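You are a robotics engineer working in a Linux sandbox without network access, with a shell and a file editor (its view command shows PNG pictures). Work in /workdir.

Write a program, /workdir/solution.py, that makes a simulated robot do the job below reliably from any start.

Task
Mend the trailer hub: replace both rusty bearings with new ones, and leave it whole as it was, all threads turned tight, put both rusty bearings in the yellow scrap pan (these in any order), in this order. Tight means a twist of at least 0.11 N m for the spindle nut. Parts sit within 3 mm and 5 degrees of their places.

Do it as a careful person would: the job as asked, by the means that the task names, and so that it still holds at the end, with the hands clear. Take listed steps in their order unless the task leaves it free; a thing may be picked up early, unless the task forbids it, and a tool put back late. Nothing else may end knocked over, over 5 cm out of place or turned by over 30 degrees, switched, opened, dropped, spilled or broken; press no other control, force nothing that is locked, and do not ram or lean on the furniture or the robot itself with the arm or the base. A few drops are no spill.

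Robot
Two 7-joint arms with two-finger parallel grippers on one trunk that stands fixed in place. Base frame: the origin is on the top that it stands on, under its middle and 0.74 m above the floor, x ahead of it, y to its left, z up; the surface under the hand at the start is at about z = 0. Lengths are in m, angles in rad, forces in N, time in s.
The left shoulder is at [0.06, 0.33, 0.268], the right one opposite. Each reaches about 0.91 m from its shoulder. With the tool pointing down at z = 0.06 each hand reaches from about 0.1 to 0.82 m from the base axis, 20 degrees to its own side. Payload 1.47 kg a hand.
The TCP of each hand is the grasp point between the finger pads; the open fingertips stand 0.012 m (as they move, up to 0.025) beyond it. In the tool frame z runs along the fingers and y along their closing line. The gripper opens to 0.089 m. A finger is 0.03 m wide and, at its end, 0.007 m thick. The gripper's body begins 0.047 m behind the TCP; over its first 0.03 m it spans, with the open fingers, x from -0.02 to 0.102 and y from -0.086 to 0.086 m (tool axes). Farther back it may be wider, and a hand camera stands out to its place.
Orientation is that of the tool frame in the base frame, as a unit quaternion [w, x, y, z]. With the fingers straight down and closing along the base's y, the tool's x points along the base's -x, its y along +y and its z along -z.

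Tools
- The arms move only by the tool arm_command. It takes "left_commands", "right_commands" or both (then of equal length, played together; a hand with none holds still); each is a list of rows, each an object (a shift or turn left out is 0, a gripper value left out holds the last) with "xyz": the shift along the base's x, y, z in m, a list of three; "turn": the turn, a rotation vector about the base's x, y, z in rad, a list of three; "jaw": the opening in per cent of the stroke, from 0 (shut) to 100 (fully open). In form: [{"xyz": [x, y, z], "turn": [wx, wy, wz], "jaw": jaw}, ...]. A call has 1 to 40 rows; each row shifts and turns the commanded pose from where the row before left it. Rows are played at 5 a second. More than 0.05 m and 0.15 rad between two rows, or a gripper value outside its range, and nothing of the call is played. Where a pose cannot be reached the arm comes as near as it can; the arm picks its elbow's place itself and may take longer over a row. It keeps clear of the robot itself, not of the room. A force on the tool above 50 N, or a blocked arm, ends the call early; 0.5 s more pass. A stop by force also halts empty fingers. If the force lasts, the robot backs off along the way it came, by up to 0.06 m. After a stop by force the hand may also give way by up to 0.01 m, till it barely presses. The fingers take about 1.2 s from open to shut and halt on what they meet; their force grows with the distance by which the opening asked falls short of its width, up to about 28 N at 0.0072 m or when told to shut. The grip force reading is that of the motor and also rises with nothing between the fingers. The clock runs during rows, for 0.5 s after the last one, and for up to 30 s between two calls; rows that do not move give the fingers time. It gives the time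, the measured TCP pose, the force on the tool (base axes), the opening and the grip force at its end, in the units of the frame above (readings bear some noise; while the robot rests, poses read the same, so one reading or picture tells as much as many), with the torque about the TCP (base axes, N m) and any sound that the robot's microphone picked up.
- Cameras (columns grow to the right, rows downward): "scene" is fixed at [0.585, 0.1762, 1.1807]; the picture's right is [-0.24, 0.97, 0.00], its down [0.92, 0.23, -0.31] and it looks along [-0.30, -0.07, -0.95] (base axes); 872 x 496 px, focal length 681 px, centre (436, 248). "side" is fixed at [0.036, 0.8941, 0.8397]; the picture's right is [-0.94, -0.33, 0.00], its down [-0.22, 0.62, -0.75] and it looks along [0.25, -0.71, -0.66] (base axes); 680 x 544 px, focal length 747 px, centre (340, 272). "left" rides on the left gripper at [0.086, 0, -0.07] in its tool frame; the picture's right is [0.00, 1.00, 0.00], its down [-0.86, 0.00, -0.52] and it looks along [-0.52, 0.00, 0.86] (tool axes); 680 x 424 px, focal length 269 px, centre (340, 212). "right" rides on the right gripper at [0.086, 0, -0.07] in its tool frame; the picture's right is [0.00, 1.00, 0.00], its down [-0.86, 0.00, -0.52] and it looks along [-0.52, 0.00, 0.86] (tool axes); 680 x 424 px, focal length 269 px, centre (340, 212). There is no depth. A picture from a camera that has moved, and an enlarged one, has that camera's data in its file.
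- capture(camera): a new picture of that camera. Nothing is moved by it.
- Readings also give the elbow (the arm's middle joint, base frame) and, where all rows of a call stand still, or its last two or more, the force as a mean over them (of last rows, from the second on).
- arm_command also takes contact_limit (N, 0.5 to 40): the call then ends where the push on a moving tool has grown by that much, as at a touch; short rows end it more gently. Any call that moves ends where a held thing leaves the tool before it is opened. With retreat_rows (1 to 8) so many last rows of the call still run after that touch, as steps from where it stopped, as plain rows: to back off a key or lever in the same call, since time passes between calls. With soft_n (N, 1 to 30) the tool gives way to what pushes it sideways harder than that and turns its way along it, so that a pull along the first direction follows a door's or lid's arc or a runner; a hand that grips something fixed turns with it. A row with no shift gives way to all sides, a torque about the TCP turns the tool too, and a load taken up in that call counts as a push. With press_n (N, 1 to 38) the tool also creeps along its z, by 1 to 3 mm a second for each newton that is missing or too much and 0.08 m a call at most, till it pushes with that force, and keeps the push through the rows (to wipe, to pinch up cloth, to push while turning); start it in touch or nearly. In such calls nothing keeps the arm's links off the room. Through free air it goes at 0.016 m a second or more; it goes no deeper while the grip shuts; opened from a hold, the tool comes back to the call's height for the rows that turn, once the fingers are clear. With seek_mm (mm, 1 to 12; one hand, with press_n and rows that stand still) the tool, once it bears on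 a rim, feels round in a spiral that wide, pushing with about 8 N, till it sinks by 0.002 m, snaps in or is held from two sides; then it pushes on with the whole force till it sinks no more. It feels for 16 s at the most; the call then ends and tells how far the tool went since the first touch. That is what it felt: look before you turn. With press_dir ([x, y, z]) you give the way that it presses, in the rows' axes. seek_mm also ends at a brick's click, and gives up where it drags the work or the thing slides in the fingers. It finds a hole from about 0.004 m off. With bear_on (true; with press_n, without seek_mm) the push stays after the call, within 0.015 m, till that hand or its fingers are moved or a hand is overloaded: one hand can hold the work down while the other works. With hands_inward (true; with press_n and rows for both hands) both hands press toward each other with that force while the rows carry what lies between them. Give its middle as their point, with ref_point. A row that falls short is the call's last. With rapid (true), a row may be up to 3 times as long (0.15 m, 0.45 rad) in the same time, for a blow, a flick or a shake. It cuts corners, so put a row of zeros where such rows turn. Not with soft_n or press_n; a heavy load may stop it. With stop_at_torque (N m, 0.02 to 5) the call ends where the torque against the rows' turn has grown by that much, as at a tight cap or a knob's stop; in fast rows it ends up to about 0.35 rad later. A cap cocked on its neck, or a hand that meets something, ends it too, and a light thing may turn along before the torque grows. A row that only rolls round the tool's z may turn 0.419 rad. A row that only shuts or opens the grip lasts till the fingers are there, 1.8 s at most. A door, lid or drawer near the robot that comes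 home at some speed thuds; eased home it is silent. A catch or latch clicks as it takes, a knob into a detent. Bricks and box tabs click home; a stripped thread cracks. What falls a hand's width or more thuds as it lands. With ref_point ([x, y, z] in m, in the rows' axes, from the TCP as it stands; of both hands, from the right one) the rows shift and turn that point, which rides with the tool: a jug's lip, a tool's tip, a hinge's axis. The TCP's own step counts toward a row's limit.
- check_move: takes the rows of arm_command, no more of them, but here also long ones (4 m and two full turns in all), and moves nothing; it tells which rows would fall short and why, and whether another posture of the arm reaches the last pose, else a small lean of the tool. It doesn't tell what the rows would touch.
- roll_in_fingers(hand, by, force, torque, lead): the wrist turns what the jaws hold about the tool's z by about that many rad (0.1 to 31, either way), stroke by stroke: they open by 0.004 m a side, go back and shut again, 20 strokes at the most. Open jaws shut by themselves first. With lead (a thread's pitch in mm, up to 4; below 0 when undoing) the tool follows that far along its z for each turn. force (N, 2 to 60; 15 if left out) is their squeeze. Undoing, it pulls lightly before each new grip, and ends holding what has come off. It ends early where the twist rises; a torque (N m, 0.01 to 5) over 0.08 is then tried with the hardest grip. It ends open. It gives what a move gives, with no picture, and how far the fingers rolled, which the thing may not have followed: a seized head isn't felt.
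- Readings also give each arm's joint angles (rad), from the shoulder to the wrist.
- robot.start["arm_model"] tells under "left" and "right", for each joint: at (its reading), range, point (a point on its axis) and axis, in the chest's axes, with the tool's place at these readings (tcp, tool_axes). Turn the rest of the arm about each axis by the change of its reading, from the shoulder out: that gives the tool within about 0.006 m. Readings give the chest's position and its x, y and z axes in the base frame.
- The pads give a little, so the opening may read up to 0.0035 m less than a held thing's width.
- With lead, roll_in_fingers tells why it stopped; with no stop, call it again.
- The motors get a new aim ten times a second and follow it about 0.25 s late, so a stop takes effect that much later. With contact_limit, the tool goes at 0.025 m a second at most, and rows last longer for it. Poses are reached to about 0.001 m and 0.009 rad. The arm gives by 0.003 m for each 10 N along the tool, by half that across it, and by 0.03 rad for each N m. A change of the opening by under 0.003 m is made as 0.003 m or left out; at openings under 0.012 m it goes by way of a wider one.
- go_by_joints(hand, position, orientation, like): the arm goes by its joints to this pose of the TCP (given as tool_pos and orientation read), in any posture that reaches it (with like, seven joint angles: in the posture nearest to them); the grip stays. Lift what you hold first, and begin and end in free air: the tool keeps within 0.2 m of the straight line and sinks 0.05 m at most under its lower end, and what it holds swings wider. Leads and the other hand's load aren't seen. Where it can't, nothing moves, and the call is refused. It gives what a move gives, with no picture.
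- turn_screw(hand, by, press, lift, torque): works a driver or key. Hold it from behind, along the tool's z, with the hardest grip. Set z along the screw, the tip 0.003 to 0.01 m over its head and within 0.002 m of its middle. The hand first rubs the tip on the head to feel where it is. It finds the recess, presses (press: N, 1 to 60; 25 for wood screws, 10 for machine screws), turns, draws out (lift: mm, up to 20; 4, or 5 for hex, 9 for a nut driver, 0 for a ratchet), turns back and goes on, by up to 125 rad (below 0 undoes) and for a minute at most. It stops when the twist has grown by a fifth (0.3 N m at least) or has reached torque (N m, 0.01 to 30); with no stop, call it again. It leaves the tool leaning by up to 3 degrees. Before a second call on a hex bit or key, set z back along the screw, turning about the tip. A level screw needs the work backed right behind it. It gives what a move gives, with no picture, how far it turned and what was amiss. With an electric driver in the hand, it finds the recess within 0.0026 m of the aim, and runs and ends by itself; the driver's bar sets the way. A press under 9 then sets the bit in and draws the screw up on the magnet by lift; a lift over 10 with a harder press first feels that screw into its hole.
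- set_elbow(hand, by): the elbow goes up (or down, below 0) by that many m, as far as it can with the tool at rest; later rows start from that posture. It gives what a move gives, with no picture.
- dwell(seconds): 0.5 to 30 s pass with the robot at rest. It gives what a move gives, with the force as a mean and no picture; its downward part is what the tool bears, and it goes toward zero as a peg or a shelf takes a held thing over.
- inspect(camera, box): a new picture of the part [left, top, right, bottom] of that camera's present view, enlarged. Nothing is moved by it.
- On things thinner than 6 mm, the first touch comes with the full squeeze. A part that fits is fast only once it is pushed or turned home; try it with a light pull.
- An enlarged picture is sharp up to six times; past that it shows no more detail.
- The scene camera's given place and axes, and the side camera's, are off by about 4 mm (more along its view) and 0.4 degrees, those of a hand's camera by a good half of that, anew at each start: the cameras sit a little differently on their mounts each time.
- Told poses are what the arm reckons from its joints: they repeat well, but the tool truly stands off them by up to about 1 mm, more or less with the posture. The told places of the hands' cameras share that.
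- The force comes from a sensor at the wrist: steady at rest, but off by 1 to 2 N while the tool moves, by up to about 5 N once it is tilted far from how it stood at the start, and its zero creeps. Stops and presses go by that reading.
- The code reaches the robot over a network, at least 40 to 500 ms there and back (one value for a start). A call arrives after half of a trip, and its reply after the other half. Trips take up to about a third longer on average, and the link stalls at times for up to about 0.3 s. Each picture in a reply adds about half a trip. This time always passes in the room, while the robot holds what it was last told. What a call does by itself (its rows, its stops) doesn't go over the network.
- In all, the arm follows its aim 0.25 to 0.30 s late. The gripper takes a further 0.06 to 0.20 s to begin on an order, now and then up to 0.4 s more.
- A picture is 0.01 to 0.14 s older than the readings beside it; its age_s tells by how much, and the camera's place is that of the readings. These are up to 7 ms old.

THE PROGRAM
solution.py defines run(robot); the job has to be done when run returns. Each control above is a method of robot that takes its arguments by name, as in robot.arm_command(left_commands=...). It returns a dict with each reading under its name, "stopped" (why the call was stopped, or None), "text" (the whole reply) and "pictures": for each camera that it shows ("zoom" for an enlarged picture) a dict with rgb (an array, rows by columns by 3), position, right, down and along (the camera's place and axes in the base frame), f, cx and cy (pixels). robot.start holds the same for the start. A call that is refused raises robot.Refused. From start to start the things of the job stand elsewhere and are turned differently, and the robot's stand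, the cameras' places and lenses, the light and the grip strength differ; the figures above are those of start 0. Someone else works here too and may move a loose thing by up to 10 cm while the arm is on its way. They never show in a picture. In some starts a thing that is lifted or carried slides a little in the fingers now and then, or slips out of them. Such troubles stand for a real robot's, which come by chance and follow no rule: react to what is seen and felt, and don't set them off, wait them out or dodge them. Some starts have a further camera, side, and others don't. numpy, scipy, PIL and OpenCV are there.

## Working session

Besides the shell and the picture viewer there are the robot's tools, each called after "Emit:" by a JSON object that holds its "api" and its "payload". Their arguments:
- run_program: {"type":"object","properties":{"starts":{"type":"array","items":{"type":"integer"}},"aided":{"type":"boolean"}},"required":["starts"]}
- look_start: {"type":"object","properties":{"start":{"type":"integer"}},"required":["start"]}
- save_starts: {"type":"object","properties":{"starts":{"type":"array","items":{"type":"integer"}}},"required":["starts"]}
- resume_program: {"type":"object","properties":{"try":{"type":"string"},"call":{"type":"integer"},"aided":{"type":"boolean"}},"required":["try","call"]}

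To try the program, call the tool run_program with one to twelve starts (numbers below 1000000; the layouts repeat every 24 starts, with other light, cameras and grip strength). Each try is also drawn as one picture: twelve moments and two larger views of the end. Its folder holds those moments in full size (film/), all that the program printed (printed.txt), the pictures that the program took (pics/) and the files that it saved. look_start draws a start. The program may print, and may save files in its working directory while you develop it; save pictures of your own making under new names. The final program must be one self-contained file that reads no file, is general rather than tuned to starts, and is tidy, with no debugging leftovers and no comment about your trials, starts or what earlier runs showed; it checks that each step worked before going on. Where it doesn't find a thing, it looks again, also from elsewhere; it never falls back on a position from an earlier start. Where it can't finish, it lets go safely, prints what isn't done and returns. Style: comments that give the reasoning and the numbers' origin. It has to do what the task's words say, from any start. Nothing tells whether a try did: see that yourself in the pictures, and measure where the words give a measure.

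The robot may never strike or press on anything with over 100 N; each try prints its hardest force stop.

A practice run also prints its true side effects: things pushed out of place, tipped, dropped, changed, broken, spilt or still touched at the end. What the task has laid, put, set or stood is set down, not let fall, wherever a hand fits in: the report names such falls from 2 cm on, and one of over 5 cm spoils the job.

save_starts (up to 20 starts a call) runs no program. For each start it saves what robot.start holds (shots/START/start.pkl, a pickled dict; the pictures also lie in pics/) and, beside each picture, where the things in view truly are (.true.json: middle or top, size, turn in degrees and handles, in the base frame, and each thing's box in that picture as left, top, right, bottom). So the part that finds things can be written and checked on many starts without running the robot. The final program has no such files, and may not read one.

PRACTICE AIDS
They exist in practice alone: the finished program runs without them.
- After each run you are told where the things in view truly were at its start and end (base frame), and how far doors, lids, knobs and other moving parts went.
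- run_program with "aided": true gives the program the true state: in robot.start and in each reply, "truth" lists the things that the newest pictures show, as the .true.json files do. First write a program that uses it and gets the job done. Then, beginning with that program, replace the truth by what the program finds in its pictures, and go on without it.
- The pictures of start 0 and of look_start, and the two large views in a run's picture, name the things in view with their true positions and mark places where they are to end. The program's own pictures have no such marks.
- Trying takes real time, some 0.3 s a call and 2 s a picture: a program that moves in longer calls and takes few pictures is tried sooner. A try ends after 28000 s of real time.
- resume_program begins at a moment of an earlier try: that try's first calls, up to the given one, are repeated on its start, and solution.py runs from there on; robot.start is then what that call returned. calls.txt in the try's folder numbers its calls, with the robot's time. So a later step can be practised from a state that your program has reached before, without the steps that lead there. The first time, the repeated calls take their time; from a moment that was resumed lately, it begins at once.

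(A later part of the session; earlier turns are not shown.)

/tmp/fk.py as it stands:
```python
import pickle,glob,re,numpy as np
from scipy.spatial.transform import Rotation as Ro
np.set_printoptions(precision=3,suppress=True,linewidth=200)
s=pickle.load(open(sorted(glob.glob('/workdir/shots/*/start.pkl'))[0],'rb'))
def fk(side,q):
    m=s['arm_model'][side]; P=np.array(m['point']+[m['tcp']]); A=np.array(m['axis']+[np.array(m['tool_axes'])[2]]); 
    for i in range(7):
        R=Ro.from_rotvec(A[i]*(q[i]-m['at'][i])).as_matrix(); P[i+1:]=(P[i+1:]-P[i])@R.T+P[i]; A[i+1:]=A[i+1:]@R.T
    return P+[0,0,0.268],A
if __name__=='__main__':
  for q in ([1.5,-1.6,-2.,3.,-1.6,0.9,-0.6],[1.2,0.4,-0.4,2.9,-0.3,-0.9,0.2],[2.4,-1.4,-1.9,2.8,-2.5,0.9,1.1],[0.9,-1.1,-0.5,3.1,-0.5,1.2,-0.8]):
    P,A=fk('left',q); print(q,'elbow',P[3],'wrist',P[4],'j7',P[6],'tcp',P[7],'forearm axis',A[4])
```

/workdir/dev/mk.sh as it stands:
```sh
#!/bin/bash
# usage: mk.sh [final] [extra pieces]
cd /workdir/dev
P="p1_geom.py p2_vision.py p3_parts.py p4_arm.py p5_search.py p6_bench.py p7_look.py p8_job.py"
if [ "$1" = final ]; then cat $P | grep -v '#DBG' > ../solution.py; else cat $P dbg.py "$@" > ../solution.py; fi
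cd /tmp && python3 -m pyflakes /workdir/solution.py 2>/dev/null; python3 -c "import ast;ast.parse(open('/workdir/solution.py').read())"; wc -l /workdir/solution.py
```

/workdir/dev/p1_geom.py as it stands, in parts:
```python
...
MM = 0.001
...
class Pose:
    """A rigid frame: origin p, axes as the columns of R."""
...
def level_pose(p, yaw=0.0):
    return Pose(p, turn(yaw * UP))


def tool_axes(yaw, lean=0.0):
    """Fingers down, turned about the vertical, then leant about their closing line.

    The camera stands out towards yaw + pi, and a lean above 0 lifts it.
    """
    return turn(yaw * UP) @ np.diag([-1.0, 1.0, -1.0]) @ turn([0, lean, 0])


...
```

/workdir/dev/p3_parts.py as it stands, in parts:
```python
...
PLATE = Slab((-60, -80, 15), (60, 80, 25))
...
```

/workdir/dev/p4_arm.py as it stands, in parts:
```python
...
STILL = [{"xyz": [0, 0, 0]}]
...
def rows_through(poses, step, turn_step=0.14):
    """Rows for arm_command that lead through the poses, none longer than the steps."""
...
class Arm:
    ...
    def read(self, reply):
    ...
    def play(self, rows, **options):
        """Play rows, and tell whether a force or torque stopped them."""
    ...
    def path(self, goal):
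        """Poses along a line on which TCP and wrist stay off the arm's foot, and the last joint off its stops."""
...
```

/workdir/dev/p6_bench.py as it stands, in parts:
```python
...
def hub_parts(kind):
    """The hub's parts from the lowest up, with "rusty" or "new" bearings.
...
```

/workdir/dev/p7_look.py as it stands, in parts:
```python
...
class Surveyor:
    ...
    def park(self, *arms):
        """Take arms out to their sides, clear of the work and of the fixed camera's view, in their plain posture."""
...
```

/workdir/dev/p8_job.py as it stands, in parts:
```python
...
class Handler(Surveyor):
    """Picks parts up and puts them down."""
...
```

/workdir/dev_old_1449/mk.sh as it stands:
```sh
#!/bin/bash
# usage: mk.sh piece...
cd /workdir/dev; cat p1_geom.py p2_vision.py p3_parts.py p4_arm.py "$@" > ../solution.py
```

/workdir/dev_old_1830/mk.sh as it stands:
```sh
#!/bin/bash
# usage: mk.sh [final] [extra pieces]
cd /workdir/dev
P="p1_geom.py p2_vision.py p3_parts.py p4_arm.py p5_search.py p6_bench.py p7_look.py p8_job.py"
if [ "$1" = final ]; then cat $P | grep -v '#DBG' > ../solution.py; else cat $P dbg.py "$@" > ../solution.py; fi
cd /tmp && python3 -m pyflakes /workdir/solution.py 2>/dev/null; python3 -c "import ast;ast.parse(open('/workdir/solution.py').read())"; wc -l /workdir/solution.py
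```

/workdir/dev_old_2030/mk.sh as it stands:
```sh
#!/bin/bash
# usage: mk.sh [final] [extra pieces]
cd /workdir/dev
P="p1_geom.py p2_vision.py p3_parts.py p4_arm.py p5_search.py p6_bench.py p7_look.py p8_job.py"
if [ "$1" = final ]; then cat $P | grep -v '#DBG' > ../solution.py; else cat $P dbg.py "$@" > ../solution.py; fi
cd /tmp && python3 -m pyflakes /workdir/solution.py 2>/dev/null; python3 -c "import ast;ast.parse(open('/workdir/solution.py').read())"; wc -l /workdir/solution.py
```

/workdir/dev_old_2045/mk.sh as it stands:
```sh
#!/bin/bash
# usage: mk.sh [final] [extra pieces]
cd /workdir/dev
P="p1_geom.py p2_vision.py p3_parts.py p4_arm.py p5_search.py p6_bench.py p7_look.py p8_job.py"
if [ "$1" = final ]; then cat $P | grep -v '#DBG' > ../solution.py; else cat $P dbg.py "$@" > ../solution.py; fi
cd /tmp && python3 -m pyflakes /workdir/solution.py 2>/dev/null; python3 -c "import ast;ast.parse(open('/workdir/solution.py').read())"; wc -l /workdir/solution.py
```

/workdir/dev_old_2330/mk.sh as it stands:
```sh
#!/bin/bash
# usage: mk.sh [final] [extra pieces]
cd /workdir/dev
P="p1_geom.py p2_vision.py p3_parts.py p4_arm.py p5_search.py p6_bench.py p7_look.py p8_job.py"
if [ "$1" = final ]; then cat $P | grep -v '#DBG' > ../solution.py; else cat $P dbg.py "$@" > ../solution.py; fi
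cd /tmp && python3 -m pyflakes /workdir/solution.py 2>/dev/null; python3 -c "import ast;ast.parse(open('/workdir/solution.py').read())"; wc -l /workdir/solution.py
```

```bash
cd /workdir; cat > /tmp/t29.py <<'EOF'
exec(open('/tmp/fk.py').read().split("if __name__")[0])
D=[]
for j2 in np.linspace(-1.4,1.2,60):
  for j4 in np.linspace(0.3,3.1,60):
    P,A=fk('left',[0,j2,0,j4,0,1,0]); r,z=P[4,0]-0.06,P[4,2]
    if 0.15<r<0.55 and 0.15<z<0.45: D.append((r,z,np.arcsin(abs(A[4][2])*np.sign((P[4]-P[3])@A[4])*np.sign(A[4][2])),j2))
D=np.array(D); X=np.c_[np.ones(len(D)),D[:,0]-0.3,D[:,1]-0.27]
c=np.linalg.lstsq(X,D[:,2],rcond=None)[0]; print(c,np.abs(X@c-D[:,2]).max(),np.std(X@c-D[:,2]))
c=np.linalg.lstsq(X,D[:,3],rcond=None)[0]; print('j2',c)
EOF
python3 /tmp/t29.py
cat > dev/e15.py <<'EOF'

def run(robot):
    H=Handler(robot); arm=H.arms[0]; H.park(*H.arms)
    H.bench.fixtures[PLATE]=level_pose((0.24,0.25,0)); H.bench.stack=hub_parts('rusty')
    for p in H.bench.stack: p.pose=level_pose((0.24,0.25,p.seat))
    def show(tag): print('   ',tag.ljust(8),np.round(arm.pose.p,2),'E',np.round(arm.elbow,2),'j',np.round(arm.joints,1))
    def line(goal):
        with contextlib.suppress(Trouble): arm.play(rows_through(arm.path(goal),25*MM)+STILL)
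    top=Pose((0.243,0.257,0.23),tool_axes(1.31,0.78))
    for lift in (0,1):
      for p in ((0.22,-0.09),(0.24,-0.17),(0.34,-0.09)):
        for yaw in (1.83,1.31,0.79,0.26):
            line(Pose(arm.pose.p*[1,1,0]+[0,0,0.3],arm.pose.R))
            with contextlib.suppress(Trouble,robot.Refused): H.park(arm)
            up=Pose((0.24,0.25,0.26),tool_axes(2.72)); line(up); line(top)
            print('lift',lift,p,yaw); show('top')
            if lift:
                arm.read(robot.set_elbow(hand='left',by=0.2)); show('lifted')
            line(Pose((*p,0.2),tool_axes(yaw,0.78))); line(Pose((*p,0.13),tool_axes(yaw,0.78))); show('over')
            line(Pose((*p,0.07),tool_axes(yaw,0.78))); show('down')
EOF
dev/mk.sh e15.py
```

```text
[-1.083  0.9    3.108] 0.32331537699503055 0.09724435154016867
j2 [ 0.147  2.711 -2.962]
2069 /workdir/solution.py
```

Emit:
{"api": "run_program", "payload": {"starts": [92], "aided": true}}

```text
start 92: the program ran to its end; ended at 727 s after 198 calls; force stops 0; side effects: none; picture: runs/036_start92/film.png
truly, at the start (base frame, m): new blue bearing middle [0.302, -0.259, 0.024], turned 35.0 degrees; new blue bearing middle [0.159, -0.005, 0.018], turned -78.0 degrees; hub body middle [0.24, 0.25, 0.1], turned -90.0 degrees; dust cap middle [0.24, 0.25, 0.144], turned -90.0 degrees; yellow scrap pan inside top [0.54, -0.27, 0.004], turned -90.0 degrees; hub leaflet middle [0.543, 0.14, 0.133], turned -81.0 degrees; axle stand middle [0.24, 0.25, 0.085], turned -90.0 degrees; hub board middle [0.28, 0.0, 0.009], turned -90.0 degrees; yellow scrap pan middle [0.54, -0.27, 0.014], turned -90.0 degrees
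truly, at the end (base frame, m): new blue bearing middle [0.302, -0.259, 0.024], turned 35.0 degrees; new blue bearing middle [0.159, -0.005, 0.018], turned -78.0 degrees; hub body middle [0.24, 0.25, 0.1], turned -90.0 degrees; dust cap middle [0.24, 0.25, 0.144], turned -90.0 degrees; yellow scrap pan inside top [0.54, -0.27, 0.004], turned -90.0 degrees; hub board middle [0.28, 0.0, 0.009], turned -90.0 degrees; yellow scrap pan middle [0.54, -0.27, 0.014], turned -90.0 degrees; hub leaflet middle [0.543, 0.14, 0.133], turned -81.0 degrees; axle stand middle [0.24, 0.25, 0.085], turned -90.0 degrees
.17  0.13] E [0.2  0.29 0.52] j [-0.1  0.5  1.3  2.4  1.1  0.1 -1.9]
    down     [ 0.24 -0.17  0.07] E [0.28 0.28 0.46] j [ 0.   0.8  1.2  2.3  1.1 -0.2 -2. ]
lift 1 (0.24, -0.17) 0.79
    top      [0.24 0.26 0.23] E [-0.12  0.34  0.5 ] j [-0.  -0.8 -0.3  2.8  0.4  1.5 -2.1]
    lifted   [0.24 0.26 0.23] E [-0.11  0.32  0.51] j [-0.1 -0.8 -0.2  2.8  0.5  1.6 -2.2]
    over     [ 0.24 -0.17  0.13] E [0.17 0.24 0.53] j [ 0.5  0.3  0.5  2.1  0.9  0.8 -2.1]
    down     [ 0.24 -0.17  0.07] E [0.2  0.22 0.51] j [ 0.5  0.5  0.5  2.1  0.9  0.7 -2.2]
lift 1 (0.24, -0.17) 0.26
    top      [0.24 0.26 0.23] E [-0.13  0.41  0.48] j [ 0.3 -0.9 -0.6  2.8  0.3  1.4 -2. ]
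    lifted   [0.24 0.26 0.23] E [-0.1   0.3   0.52] j [-0.2 -0.8 -0.2  2.8  0.5  1.6 -2.3]
    over     [ 0.24 -0.17  0.13] E [0.22 0.21 0.49] j [ 0.5  0.6  0.6  1.8  0.5  1.2 -2.1]
    down     [ 0.24 -0.17  0.07] E [0.24 0.2  0.46] j [ 0.5  0.7  0.5  1.8  0.4  1.1 -2.2]
lift 1 (0.34, -0.09) 1.83
    top      [0.24 0.26 0.23] E [-0.13  0.4   0.49] j [ 0.2 -0.9 -0.5  2.8  0.3  1.5 -2. ]
    lifted   [0.24 0.26 0.23] E [-0.11  0.31  0.51] j [-0.2 -0.8 -0.2  2.8  0.5  1.6 -2.2]
    over     [ 0.34 -0.09  0.13] E [0.12 0.28 0.55] j [ 0.2  0.1  0.9  2.4  2.   0.1 -2.3]
    down     [ 0.34 -0.09  0.07] E [0.17 0.25 0.53] j [ 0.4  0.3  0.6  2.3  2.4  0.2 -2.8]
lift 1 (0.34, -0.09) 1.31
    top      [0.24 0.26 0.23] E [-0.13  0.39  0.49] j [ 0.2 -0.9 -0.5  2.8  0.3  1.5 -2. ]
    lifted   [0.24 0.26 0.23] E [-0.12  0.37  0.5 ] j [ 0.1 -0.8 -0.4  2.8  0.4  1.5 -2.1]
    over     [ 0.34 -0.09  0.13] E [0.13 0.27 0.55] j [ 0.7  0.1  0.1  2.3  1.3  0.7 -2.1]
    down     [ 0.34 -0.09  0.07] E [0.16 0.24 0.53] j [ 0.7  0.3  0.2  2.3  1.5  0.6 -2.3]
lift 1 (0.34, -0.09) 0.79
    top      [0.24 0.26 0.23] E [-0.13  0.47  0.44] j [ 0.5 -1.1 -0.8  2.8  0.1  1.4 -1.8]
    lifted   [0.24 0.26 0.23] E [-0.09  0.27  0.52] j [-0.4 -0.8 -0.   2.8  0.6  1.7 -2.3]
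    over     [ 0.34 -0.09  0.13] E [0.2  0.28 0.52] j [ 0.1  0.4  0.6  2.1  0.7  0.9 -2.1]
    down     [ 0.34 -0.09  0.07] E [0.24 0.27 0.5 ] j [ 0.1  0.5  0.6  2.1  0.7  0.8 -2.2]
lift 1 (0.34, -0.09) 0.26
    top      [0.24 0.26 0.23] E [-0.12  0.35  0.51] j [ 0.  -0.8 -0.4  2.8  0.4  1.5 -2.1]
    lifted   [0.24 0.26 0.23] E [-0.11  0.33  0.51] j [-0.1 -0.8 -0.3  2.8  0.5  1.6 -2.2]
    over     [ 0.34 -0.09  0.13] E [0.23 0.22 0.49] j [ 0.5  0.6  0.3  1.7  0.5  1.4 -2.3]
    down     [ 0.34 -0.09  0.07] E [0.25 0.21 0.47] j [ 0.5  0.7  0.3  1.7  0.5  1.3 -2.4]
```

```bash
cd /workdir; ls; wc -l dev/p*.py; cat dev/mk.sh; ls runs | tail -30
```

```text
dev
dev_old_1449
dev_old_1830
dev_old_2030
dev_old_2045
dev_old_2330
pics
runs
shots
solution.py
start0
   237 dev/p1_geom.py
   309 dev/p2_vision.py
    32 dev/p3_parts.py
   238 dev/p4_arm.py
   162 dev/p5_search.py
   166 dev/p6_bench.py
   335 dev/p7_look.py
   538 dev/p8_job.py
  2017 total
#!/bin/bash
# usage: mk.sh [final] [extra pieces]
cd /workdir/dev
P="p1_geom.py p2_vision.py p3_parts.py p4_arm.py p5_search.py p6_bench.py p7_look.py p8_job.py"
if [ "$1" = final ]; then cat $P | grep -v '#DBG' > ../solution.py; else cat $P dbg.py "$@" > ../solution.py; fi
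cd /tmp && python3 -m pyflakes /workdir/solution.py 2>/dev/null; python3 -c "import ast;ast.parse(open('/workdir/solution.py').read())"; wc -l /workdir/solution.py
033_start60
033_start62
033_start64
033_start67
033_start69
034_start72
034_start73
034_start74
034_start75
034_start76
034_start77
034_start78
034_start79
034_start80
034_start81
034_start82
034_start83
035_start76
035_start84
035_start85
035_start86
035_start87
035_start88
035_start89
035_start90
035_start91
035_start92
035_start93
035_start94
036_start92
```

```bash
cd /workdir; cat dev/p1_geom.py dev/p4_arm.py
```

```text
import contextlib
import functools
import itertools

import cv2
import numpy as np
from scipy.ndimage import maximum_filter1d
from scipy.spatial.transform import Rotation

MM = 0.001
UP = np.array([0.0, 0.0, 1.0])


# ---------------------------------------------------------------- poses

def unit(v):
    return v / (np.linalg.norm(v, axis=-1, keepdims=True) + 1e-12)


def turn(vector):
    return Rotation.from_rotvec(vector).as_matrix()


def turn_of(matrix):
    return Rotation.from_matrix(matrix).as_rotvec()


def wrap(angle, period=2 * np.pi):
    return (angle + period / 2) % period - period / 2


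def swing(a, b):
    """The shortest rotation that takes the direction a into b."""
    axis = np.cross(a, b)
    if np.linalg.norm(axis) < 1e-9:
        axis = np.cross(a, [0.6, 0.8, 0.0]) * 1e-9
    return turn(axis / np.linalg.norm(axis) * np.arctan2(np.linalg.norm(axis), a @ b))


class Pose:
    """A rigid frame: origin p, axes as the columns of R."""

    def __init__(self, p=(0, 0, 0), R=None):
        self.p = np.array(p, float)
        self.R = np.eye(3) if R is None else np.array(R, float)

    def __matmul__(self, other):
        return Pose(self.p + self.R @ other.p, self.R @ other.R)

    def inverse(self):
        return Pose(-self.R.T @ self.p, self.R.T)

    def to_world(self, points):
        return np.asarray(points) @ self.R.T + self.p

    def to_local(self, points):
        return (np.asarray(points) - self.p) @ self.R

    def moved(self, shift=(0, 0, 0), by=(0, 0, 0)):
        """Shifted, and turned about its own origin, both in the outer frame's axes."""
        return Pose(self.p + shift, turn(by) @ self.R)

    def raised(self, height):
        return self.moved(height * UP)

    @property
    def axis(self):
        return self.R[:, 2]

    @property
    def tilt(self):
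        return float(np.arccos(np.clip(self.R[2, 2], -1, 1)))

    @property
    def yaw(self):
        x = swing(self.axis, UP) @ self.R[:, 0]
        return float(np.arctan2(x[1], x[0]))


def level_pose(p, yaw=0.0):
    return Pose(p, turn(yaw * UP))


def tool_axes(yaw, lean=0.0):
    """Fingers down, turned about the vertical, then leant about their closing line.

    The camera stands out towards yaw + pi, and a lean above 0 lifts it.
    """
    return turn(yaw * UP) @ np.diag([-1.0, 1.0, -1.0]) @ turn([0, lean, 0])


# ---------------------------------------------------------------- shapes

def box_distance(points, low, high):
    gap = np.maximum(np.asarray(low) - points, points - np.asarray(high))
    return np.linalg.norm(np.maximum(gap, 0), axis=-1) + np.minimum(gap.max(axis=-1), 0)


def line_edge(a, b, spacing=1.5 * MM):
    """Points along a straight edge, each row as point and tangent."""
    a, b = np.array(a, float), np.array(b, float)
    n = int(np.clip(np.linalg.norm(b - a) / spacing, 2, 80))
    points = a + ((np.arange(n) + 0.5) / n)[:, None] * (b - a)
    return np.hstack([points, np.tile(unit(b - a), (n, 1))])


def placed(edges, pose):
    return np.hstack([pose.to_world(edges[:, :3]), edges[:, 3:] @ pose.R.T])


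def loop_edge(corners, spacing=1.5 * MM):
    return np.vstack([line_edge(a, b, spacing) for a, b in zip(corners, np.roll(corners, -1, 0))])


def ring_edge(radius, z, most=120):
    a = np.linspace(0, 2 * np.pi, int(np.clip(4.2 * radius / MM, 12, most)), endpoint=False)
    c, s = np.cos(a), np.sin(a)
    return np.c_[radius * c, radius * s, z + 0 * a, -s, c, 0 * a]


def wall_edges(radius, low, high, eye):
    """The two lines in which a cylinder's wall turns away from the eye."""
    if np.hypot(*eye[:2]) < 1.05 * radius:
        return []
    angles = np.arctan2(eye[1], eye[0]) + np.arccos(radius / np.hypot(*eye[:2])) * np.array([-1, 1])
    return [line_edge([x, y, low], [x, y, high]) for x, y in radius * np.c_[np.cos(angles), np.sin(angles)]]


class Turned:
    """A solid of revolution about its z axis.

    profile: its section as (radius, z) in mm, the outer wall running upward.
    marks: further circles that show on it.
    """

    CELL, MARGIN = 0.2 * MM, 30 * MM

    def __init__(self, profile, marks=()):
        self.profile = np.array(profile, float) * MM
        self.radius, self.top = self.profile.max(axis=0)
        self.foot = self.profile[:, 1].min()
        circles = [c for c in [*self.profile, *np.reshape(marks, (-1, 2)) * MM] if c[0] > 0]
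        self.rims = np.vstack([ring_edge(r, z) for r, z in circles])
        sides = zip(self.profile, np.roll(self.profile, -1, 0))
        self.walls = [(a[0], a[1], b[1]) for a, b in sides if a[0] == b[0] > 0 and b[1] > a[1]]
        section = loop_edge(np.c_[self.profile, 0 * self.profile[:, 0]])[:, :2]
        self.surface = np.vstack([ring_edge(r, z, most=240)[:, :3] for r, z in [*self.profile, *section]])
        # The signed distance is looked up in a table over (radius, z).
        self.origin = np.array([0, self.foot - self.MARGIN])
        size = ((np.array([self.radius, self.top]) + self.MARGIN - self.origin) / self.CELL).astype(int)
        solid = np.zeros(size[::-1], np.uint8)
        cv2.fillPoly(solid, [np.round((self.profile - self.origin) / self.CELL).astype(np.int32)], 1)
        self.table = self.CELL * (cv2.distanceTransform(1 - solid, cv2.DIST_L2, 5)
                                  - np.maximum(cv2.distanceTransform(solid, cv2.DIST_L2, 5) - 1, 0))

    def distance(self, points):
        cell = np.stack([np.hypot(points[..., 0], points[..., 1]), points[..., 2] - self.origin[1]], -1) / self.CELL
        inside = np.clip(cell, 0, np.array(self.table.shape[::-1]) - 1)
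        index = np.round(inside).astype(int)
        return self.table[index[..., 1], index[..., 0]] + self.CELL * np.linalg.norm(cell - inside, axis=-1)

    def edges(self, eye):
        return np.vstack([self.rims] + [line for wall in self.walls for line in wall_edges(*wall, eye)])


class Nut(Turned):
    """A hexagon with a bore; two of its flats face along y."""

    def __init__(self, flats, height, bore):
        r, h = flats / 2, height / 2
        super().__init__([(bore / 2, -h), (r * 1.155, -h), (r * 1.155, h), (bore / 2, h)])
        a = np.arange(6) * np.pi / 3
        self.apothem, self.normals = r * MM, np.c_[-np.sin(a), np.cos(a), 0 * a]
        ends = [np.c_[self.radius * np.cos(a), self.radius * np.sin(a), z + 0 * a] for z in (self.foot, self.top)]
        self.surface = self.surface[self.distance(self.surface) < 0.5 * MM]
        self.rims = np.vstack([ring_edge(bore / 2 * MM, z) for z in (self.foot, self.top)]
                              + [loop_edge(end) for end in ends] + [line_edge(*pair) for pair in zip(*ends)])

    def distance(self, points):
        return np.maximum(super().distance(points), (points @ self.normals.T).max(axis=-1) - self.apothem)

    def edges(self, eye):
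        return self.rims


class Hub(Turned):
    """The hub body: turned, with four wheel studs on its flange, at 45 degrees to its x axis."""

    def __init__(self, profile, stud, pitch_radius):
        super().__init__(profile)
        self.stud = Turned(stud)
        self.seats = pitch_radius * MM * np.array(list(itertools.product((-1, 1), (-1, 1), (0,)))) / np.sqrt(2)
        self.surface = np.vstack([self.surface] + [self.stud.surface + s for s in self.seats])

    def distance(self, points):
        folded = np.concatenate([np.abs(points[..., :2]), points[..., 2:]], -1)
        return np.minimum(super().distance(points), self.stud.distance(folded - self.seats[-1]))

    def edges(self, eye):
        return np.vstack([super().edges(eye)] + [self.stud.edges(eye - s) + np.r_[s, 0, 0, 0] for s in self.seats])


class Slab:
    """A box that shows by its upper rim; sizes in mm."""

    def __init__(self, low, high):
        self.low, self.high = np.array(low) * MM, np.array(high) * MM
        (x0, y0, _), (x1, y1, z) = self.low, self.high
        self.rims = loop_edge(np.array([(x0, y0, z), (x1, y0, z), (x1, y1, z), (x0, y1, z)]), 3 * MM)
        self.surface = np.array(list(itertools.product(np.linspace(x0, x1, int((x1 - x0) / 0.0014) + 2),
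                                                       np.linspace(y0, y1, int((y1 - y0) / 0.0014) + 2), [z])))

    def distance(self, points):
        return box_distance(points, self.low, self.high)

    def edges(self, eye):
        return self.rims

    def covers(self, points, margin=0.0):
        return box_distance(points[..., :2], self.low[:2], self.high[:2]) <= margin


class Group:
    """Several (shape, pose) members that move as one."""

    def __init__(self, members):
        self.members = members

    def surface(self):
        return np.vstack([pose.to_world(shape.surface) for shape, pose in self.members])

    def distance(self, points):
        return np.min([shape.distance(pose.to_local(points)) for shape, pose in self.members], axis=0)

    def edges(self, eye):
        return np.vstack([placed(shape.edges(pose.to_local(eye)), pose) for shape, pose in self.members])


# ---------------------------------------------------------------- one arm

class Trouble(Exception):
    """A step failed in a way that a new look and another try may mend."""


class Slipped(Trouble):
    """The part has left the fingers."""


class OutOfReach(Trouble):
    """The arm does not get to a pose."""


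class Stuck(Exception):
    """There is nothing left to try."""


STILL = [{"xyz": [0, 0, 0]}]


def heading(tool):
    """The yaw, as tool_axes takes it, of a tool that may lean."""
    x = swing(tool.axis, -UP) @ tool.R[:, 0]
    return float(np.arctan2(-x[1], -x[0]))


def rows_through(poses, step, turn_step=0.14):
    """Rows for arm_command that lead through the poses, none longer than the steps."""
    rows = []
    for a, b in zip(poses, poses[1:]):
        shift, by = b.p - a.p, turn_of(b.R @ a.R.T)
        n = int(max(np.linalg.norm(shift) / step, np.linalg.norm(by) / turn_step)) + 1
        rows += [{"xyz": (shift / n).tolist(), "turn": (by / n).tolist()}] * n
    return rows


def roll_rows(angle, step, rise=0.0):
    """Rows that turn the tool about the vertical, and lift it evenly meanwhile."""
    n = int(abs(angle) / step) + 1
    return [{"xyz": [0, 0, rise / n], "turn": [0, 0, angle / n]}] * n


class Arm:
    STROKE = 0.089
    GIVE = np.array([0.15, 0.15, 0.3]) * MM   # per newton, across and along the upright tool, from the robot's data
    EYE = np.array([0.086, 0, -0.07])         # the camera's place in the tool frame
    # The points of the hand that stand out most: fingertips, knuckles, camera and plug.
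    OUTLINE = np.array([(0, 0, 12), (0, 80, -60), (0, -80, -60), (105, 0, -80), (-55, 0, -100)]) * MM

    def __init__(self, robot, name):
        self.robot, self.name = robot, name
        self.foot = np.add(robot.start["arm_model"][name]["point"][0], robot.start["chest position"])[:2]
        self.side = np.sign(self.foot[1])
        self.posts = np.array([self.foot, self.foot * [1, -1], (0, 0)])   # both arms' feet and the mast between them
        self.snapped = False    # whether a snap has been heard since this was last cleared
        self.read(robot.start)
        self.mount = Mount(2.5 * MM, 0.005)
        self.first_view = self.look()
        self.held = None    # the part in the fingers
        self.hold = None    # its pose in the tool's frame
        self.zero = self.force    # the force when the hand was last known to touch nothing

    def read(self, reply):
        w, x, y, z = reply[self.name + "_orientation"]
        self.pose = Pose(reply[self.name + "_tool_pos"], Rotation.from_quat([x, y, z, w]).as_matrix())
        self.force = np.array(reply[self.name + "_wrist_force"])
        self.torque = np.array(reply[self.name + "_torque"])
        self.width = reply[self.name + "_grip_width"]
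        self.joints = reply[self.name + "_joint angles"]
        self.elbow = reply[self.name + "_elbow"]
        self.snapped |= "snap" in reply["text"]

    @property
    def load(self):
        """Where the held part is."""
        return self.pose @ self.hold

    def cloud(self):
        """Points over the hand, the wrist and what is held, in the tool's frame."""
        carried = [self.hold.to_world(thinned(self.held.shape.surface, 3000))] if self.held else []
        return np.vstack([hand_points(self.width), WRIST] + carried)

    def play(self, rows, **options):
        """Play rows, and tell whether a force or torque stopped them."""
        for first in range(0, len(rows), 40):
            reply = self.robot.arm_command(**{self.name + "_commands": rows[first:first + 40]}, **options)
            self.read(reply)
            trace(self, reply, rows[first:first + 40], options)  #DBG
            if self.held and ("left the tool" in reply["text"] or self.width < 0.7 * self.held.width):
                raise Slipped(f"the {self.held.name} left the fingers")
            if reply["stopped"] and "blocked" in reply["stopped"]:
                raise Trouble(f"the {self.name} arm is blocked")
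            if reply["stopped"]:
                return True
            if "out of reach" in reply["text"]:
                raise OutOfReach(f"the {self.name} hand fell short of its place")
        return False

    def set_jaws(self, width):
        self.play([{"jaw": float(np.clip(100 * width / self.STROKE, 0, 100))}])

    def rest(self):
        """Stand still for the mean of a few force readings."""
        self.play(STILL * 3)
        return self.force

    def shift(self, by, step=10 * MM, **options):
        return self.play(rows_through([self.pose, self.pose.moved(by)], step), **options)

    def probe(self, depth):
        """The force after a short step down, or up if below 0. It is read at rest, where it is true to 0.2 N."""
        self.play([{"xyz": [0, 0, -depth]}] + STILL * 3)
        return self.force

    def ease(self, zero, axes=(1, 1, 1)):
        """Give way to what pushes the tool, until the force is within 1 N of zero along the axes."""
        for _ in range(4):
            push = (self.force - zero) * axes
            if np.linalg.norm(push) < 1:
                return
            self.play([{"xyz": (push * self.GIVE).tolist()}] + STILL * 3)

    def settle(self, goal):
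        """Take up what a move in free air has left between the tool and its goal.

        Every move overshoots by some 0.3 mm, so a small remainder is only halved.
        """
        for _ in range(3):
            miss, by = goal.p - self.pose.p, turn_of(goal.R @ self.pose.R.T)
            if np.linalg.norm(miss) < 0.5 * MM and np.linalg.norm(by) < 0.012:
                return
            share = 0.5 if np.linalg.norm(miss) < 1.2 * MM else 0.9
            rows = rows_through([self.pose, self.pose.moved(share * miss, share * by)], 10 * MM)
            if self.play(rows, contact_limit=10):
                break
        if np.linalg.norm(goal.p - self.pose.p) > 2 * MM or np.linalg.norm(goal.R - self.pose.R) > 0.04:
            raise Trouble(f"the {self.name} hand does not get to its place")

    def sink(self, floor, zero):
        """Go down until the tool bears on something with 4 N, or to the height floor; tell whether it bears.

        While the tool moves its force is off by up to 2 N, so a stop counts only once a probe at rest confirms it.
        A push from the side is a chamfer leading the way, and is followed.
        """
        for _ in range(10):
            if not self.shift(min(floor - self.pose.p[2], 0) * UP, 2 * MM, contact_limit=4):
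                if self.rest()[2] - zero[2] < 1:
                    return False
            for _ in range(4):
                push = self.probe(1 * MM) - zero
                if np.linalg.norm(push[:2]) > 1.5:
                    self.ease(zero, (1, 1, 0))
                    push = self.force - zero
                if push[2] > 4:
                    return True
                if push[2] < 1:
                    break
        return True

    def bearing_of(self, tool):
        """The direction from the arm's foot to its wrist, 0.2 m behind the TCP."""
        x, y = (tool.p - 0.2 * tool.axis)[:2] - self.foot
        return np.arctan2(y, x)

    def winding(self, tool):
        """About what the last joint reads: 0 with the camera facing away from the arm's foot, its stops near pi."""
        return wrap(heading(tool) - self.bearing_of(tool) - np.pi)

    def unwound(self, point):
        """The yaw at which the last joint is in the middle of its range, with the tool upright over a point."""
        return self.bearing_of(Pose(point, tool_axes(0))) + np.pi

    @property
    def contorted(self):
        """Whether the joints have wandered from the plain posture, by a wrist turned over or a twisted upper arm."""
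        return abs(wrap(self.side * self.joints[6] - self.winding(self.pose))) > 1.2 or abs(self.joints[2]) > 1.3

    def go_by_joints(self, goal):
        """Go to a pose in the plain posture: upper arm upright, forearm level, hand down."""
        like = [-self.side * self.bearing_of(goal), 0, 0, 1.6, 0, 1.6, self.side * self.winding(goal)]
        x, y, z, w = Rotation.from_matrix(goal.R).as_quat().tolist()
        self.read(self.robot.go_by_joints(hand=self.name, position=goal.p.tolist(), orientation=[w, x, y, z],
                                          like=[float(angle) for angle in like]))
        log("  JOINTS", self.name, self.pose.p, np.array(self.joints))  #DBG

    def lift_elbow(self, height):
        if self.elbow[2] < height - 0.03:
            self.read(self.robot.set_elbow(hand=self.name, by=height - self.elbow[2]))
            log("  ELBOW", self.name, self.pose.p, np.array(self.elbow), np.array(self.joints))  #DBG

    def strain(self, tool):
        """How awkward a pose is, from 0.

        It counts the tool's lean, the last joint's turn, a wrist too near, too far or up against the other arm,
        and a hand too near a post: the robot keeps it 0.07 m off their middles.
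        """
        reach, apart, _ = np.linalg.norm((tool.p - 0.2 * tool.axis)[:2] - self.posts, axis=1)
        winding = abs(self.winding(tool))
        room = np.linalg.norm(tool.to_world(self.OUTLINE)[:, None, :2] - self.posts, axis=2).min()
        return (np.pi - tool.tilt + 0.1 * winding ** 2 + 20 * max(winding - 2.4, 0) + 100 * max(0.085 - room, 0)
                + 30 * max(0.22 - reach, 0) + 15 * max(reach - 0.55, 0) + 30 * max(0.25 - apart, 0))

    def path(self, goal):
        """Poses along a line on which TCP and wrist stay off the arm's foot, and the last joint off its stops."""
        start = self.pose
        wound = self.side * self.joints[6] + wrap(self.winding(start) - self.side * self.joints[6])
        roll = self.winding(goal) - wound + wrap(self.bearing_of(goal) - self.bearing_of(start))
        count = int(max(np.linalg.norm(goal.p - start.p) / 0.02, abs(roll) / 0.12,
                        np.linalg.norm(goal.axis - start.axis) / 0.1)) + 2
        poses = []
        for t in np.linspace(0, 1, count):
            axis = unit(start.axis + t * (goal.axis - start.axis))
            pose = Pose(start.p + t * (goal.p - start.p), swing(-UP, axis) @ tool_axes(heading(start) + t * roll))
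            for back, wanted in ((0, 0.2), (0.2, 0.24)):
                first, last, now = [(each.p - back * each.axis)[:2] - self.foot for each in (start, goal, pose)]
                least = np.minimum(np.linalg.norm([first, last], axis=1), wanted) @ [1 - t, t]
                pose.p[:2] += unit(now) * max(least - np.linalg.norm(now), 0)
            poses.append(pose)
        return poses

    def can_follow(self, poses):
        """Ask the robot whether it reaches a way through the poses, thinned out to what one call takes."""
        rows = rows_through([self.pose, *thinned(np.array(poses), 39)], np.inf, np.inf)
        text = self.robot.check_move(**{self.name + "_commands": rows})["text"]
        if "fall short" in text: log("   check", self.name, poses[-1].p, round(heading(poses[-1]), 2), round(np.pi - poses[-1].tilt, 2), text[:260])  #DBG
        return "fall short" not in text

    def look(self, point=None, size=np.inf):
        """A picture from the hand's camera, enlarged to show so many metres around a point."""
        if point is None:
            picture = self.robot.capture(camera=self.name)["pictures"][self.name]
        else:
            point = self.first_view.tool.to_world(self.pose.to_local(point))
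            picture = self.robot.inspect(camera=self.name, box=self.first_view.box_around(point, size))["pictures"]["zoom"]
        return View(picture, self.mount, self.pose, self.width)
```

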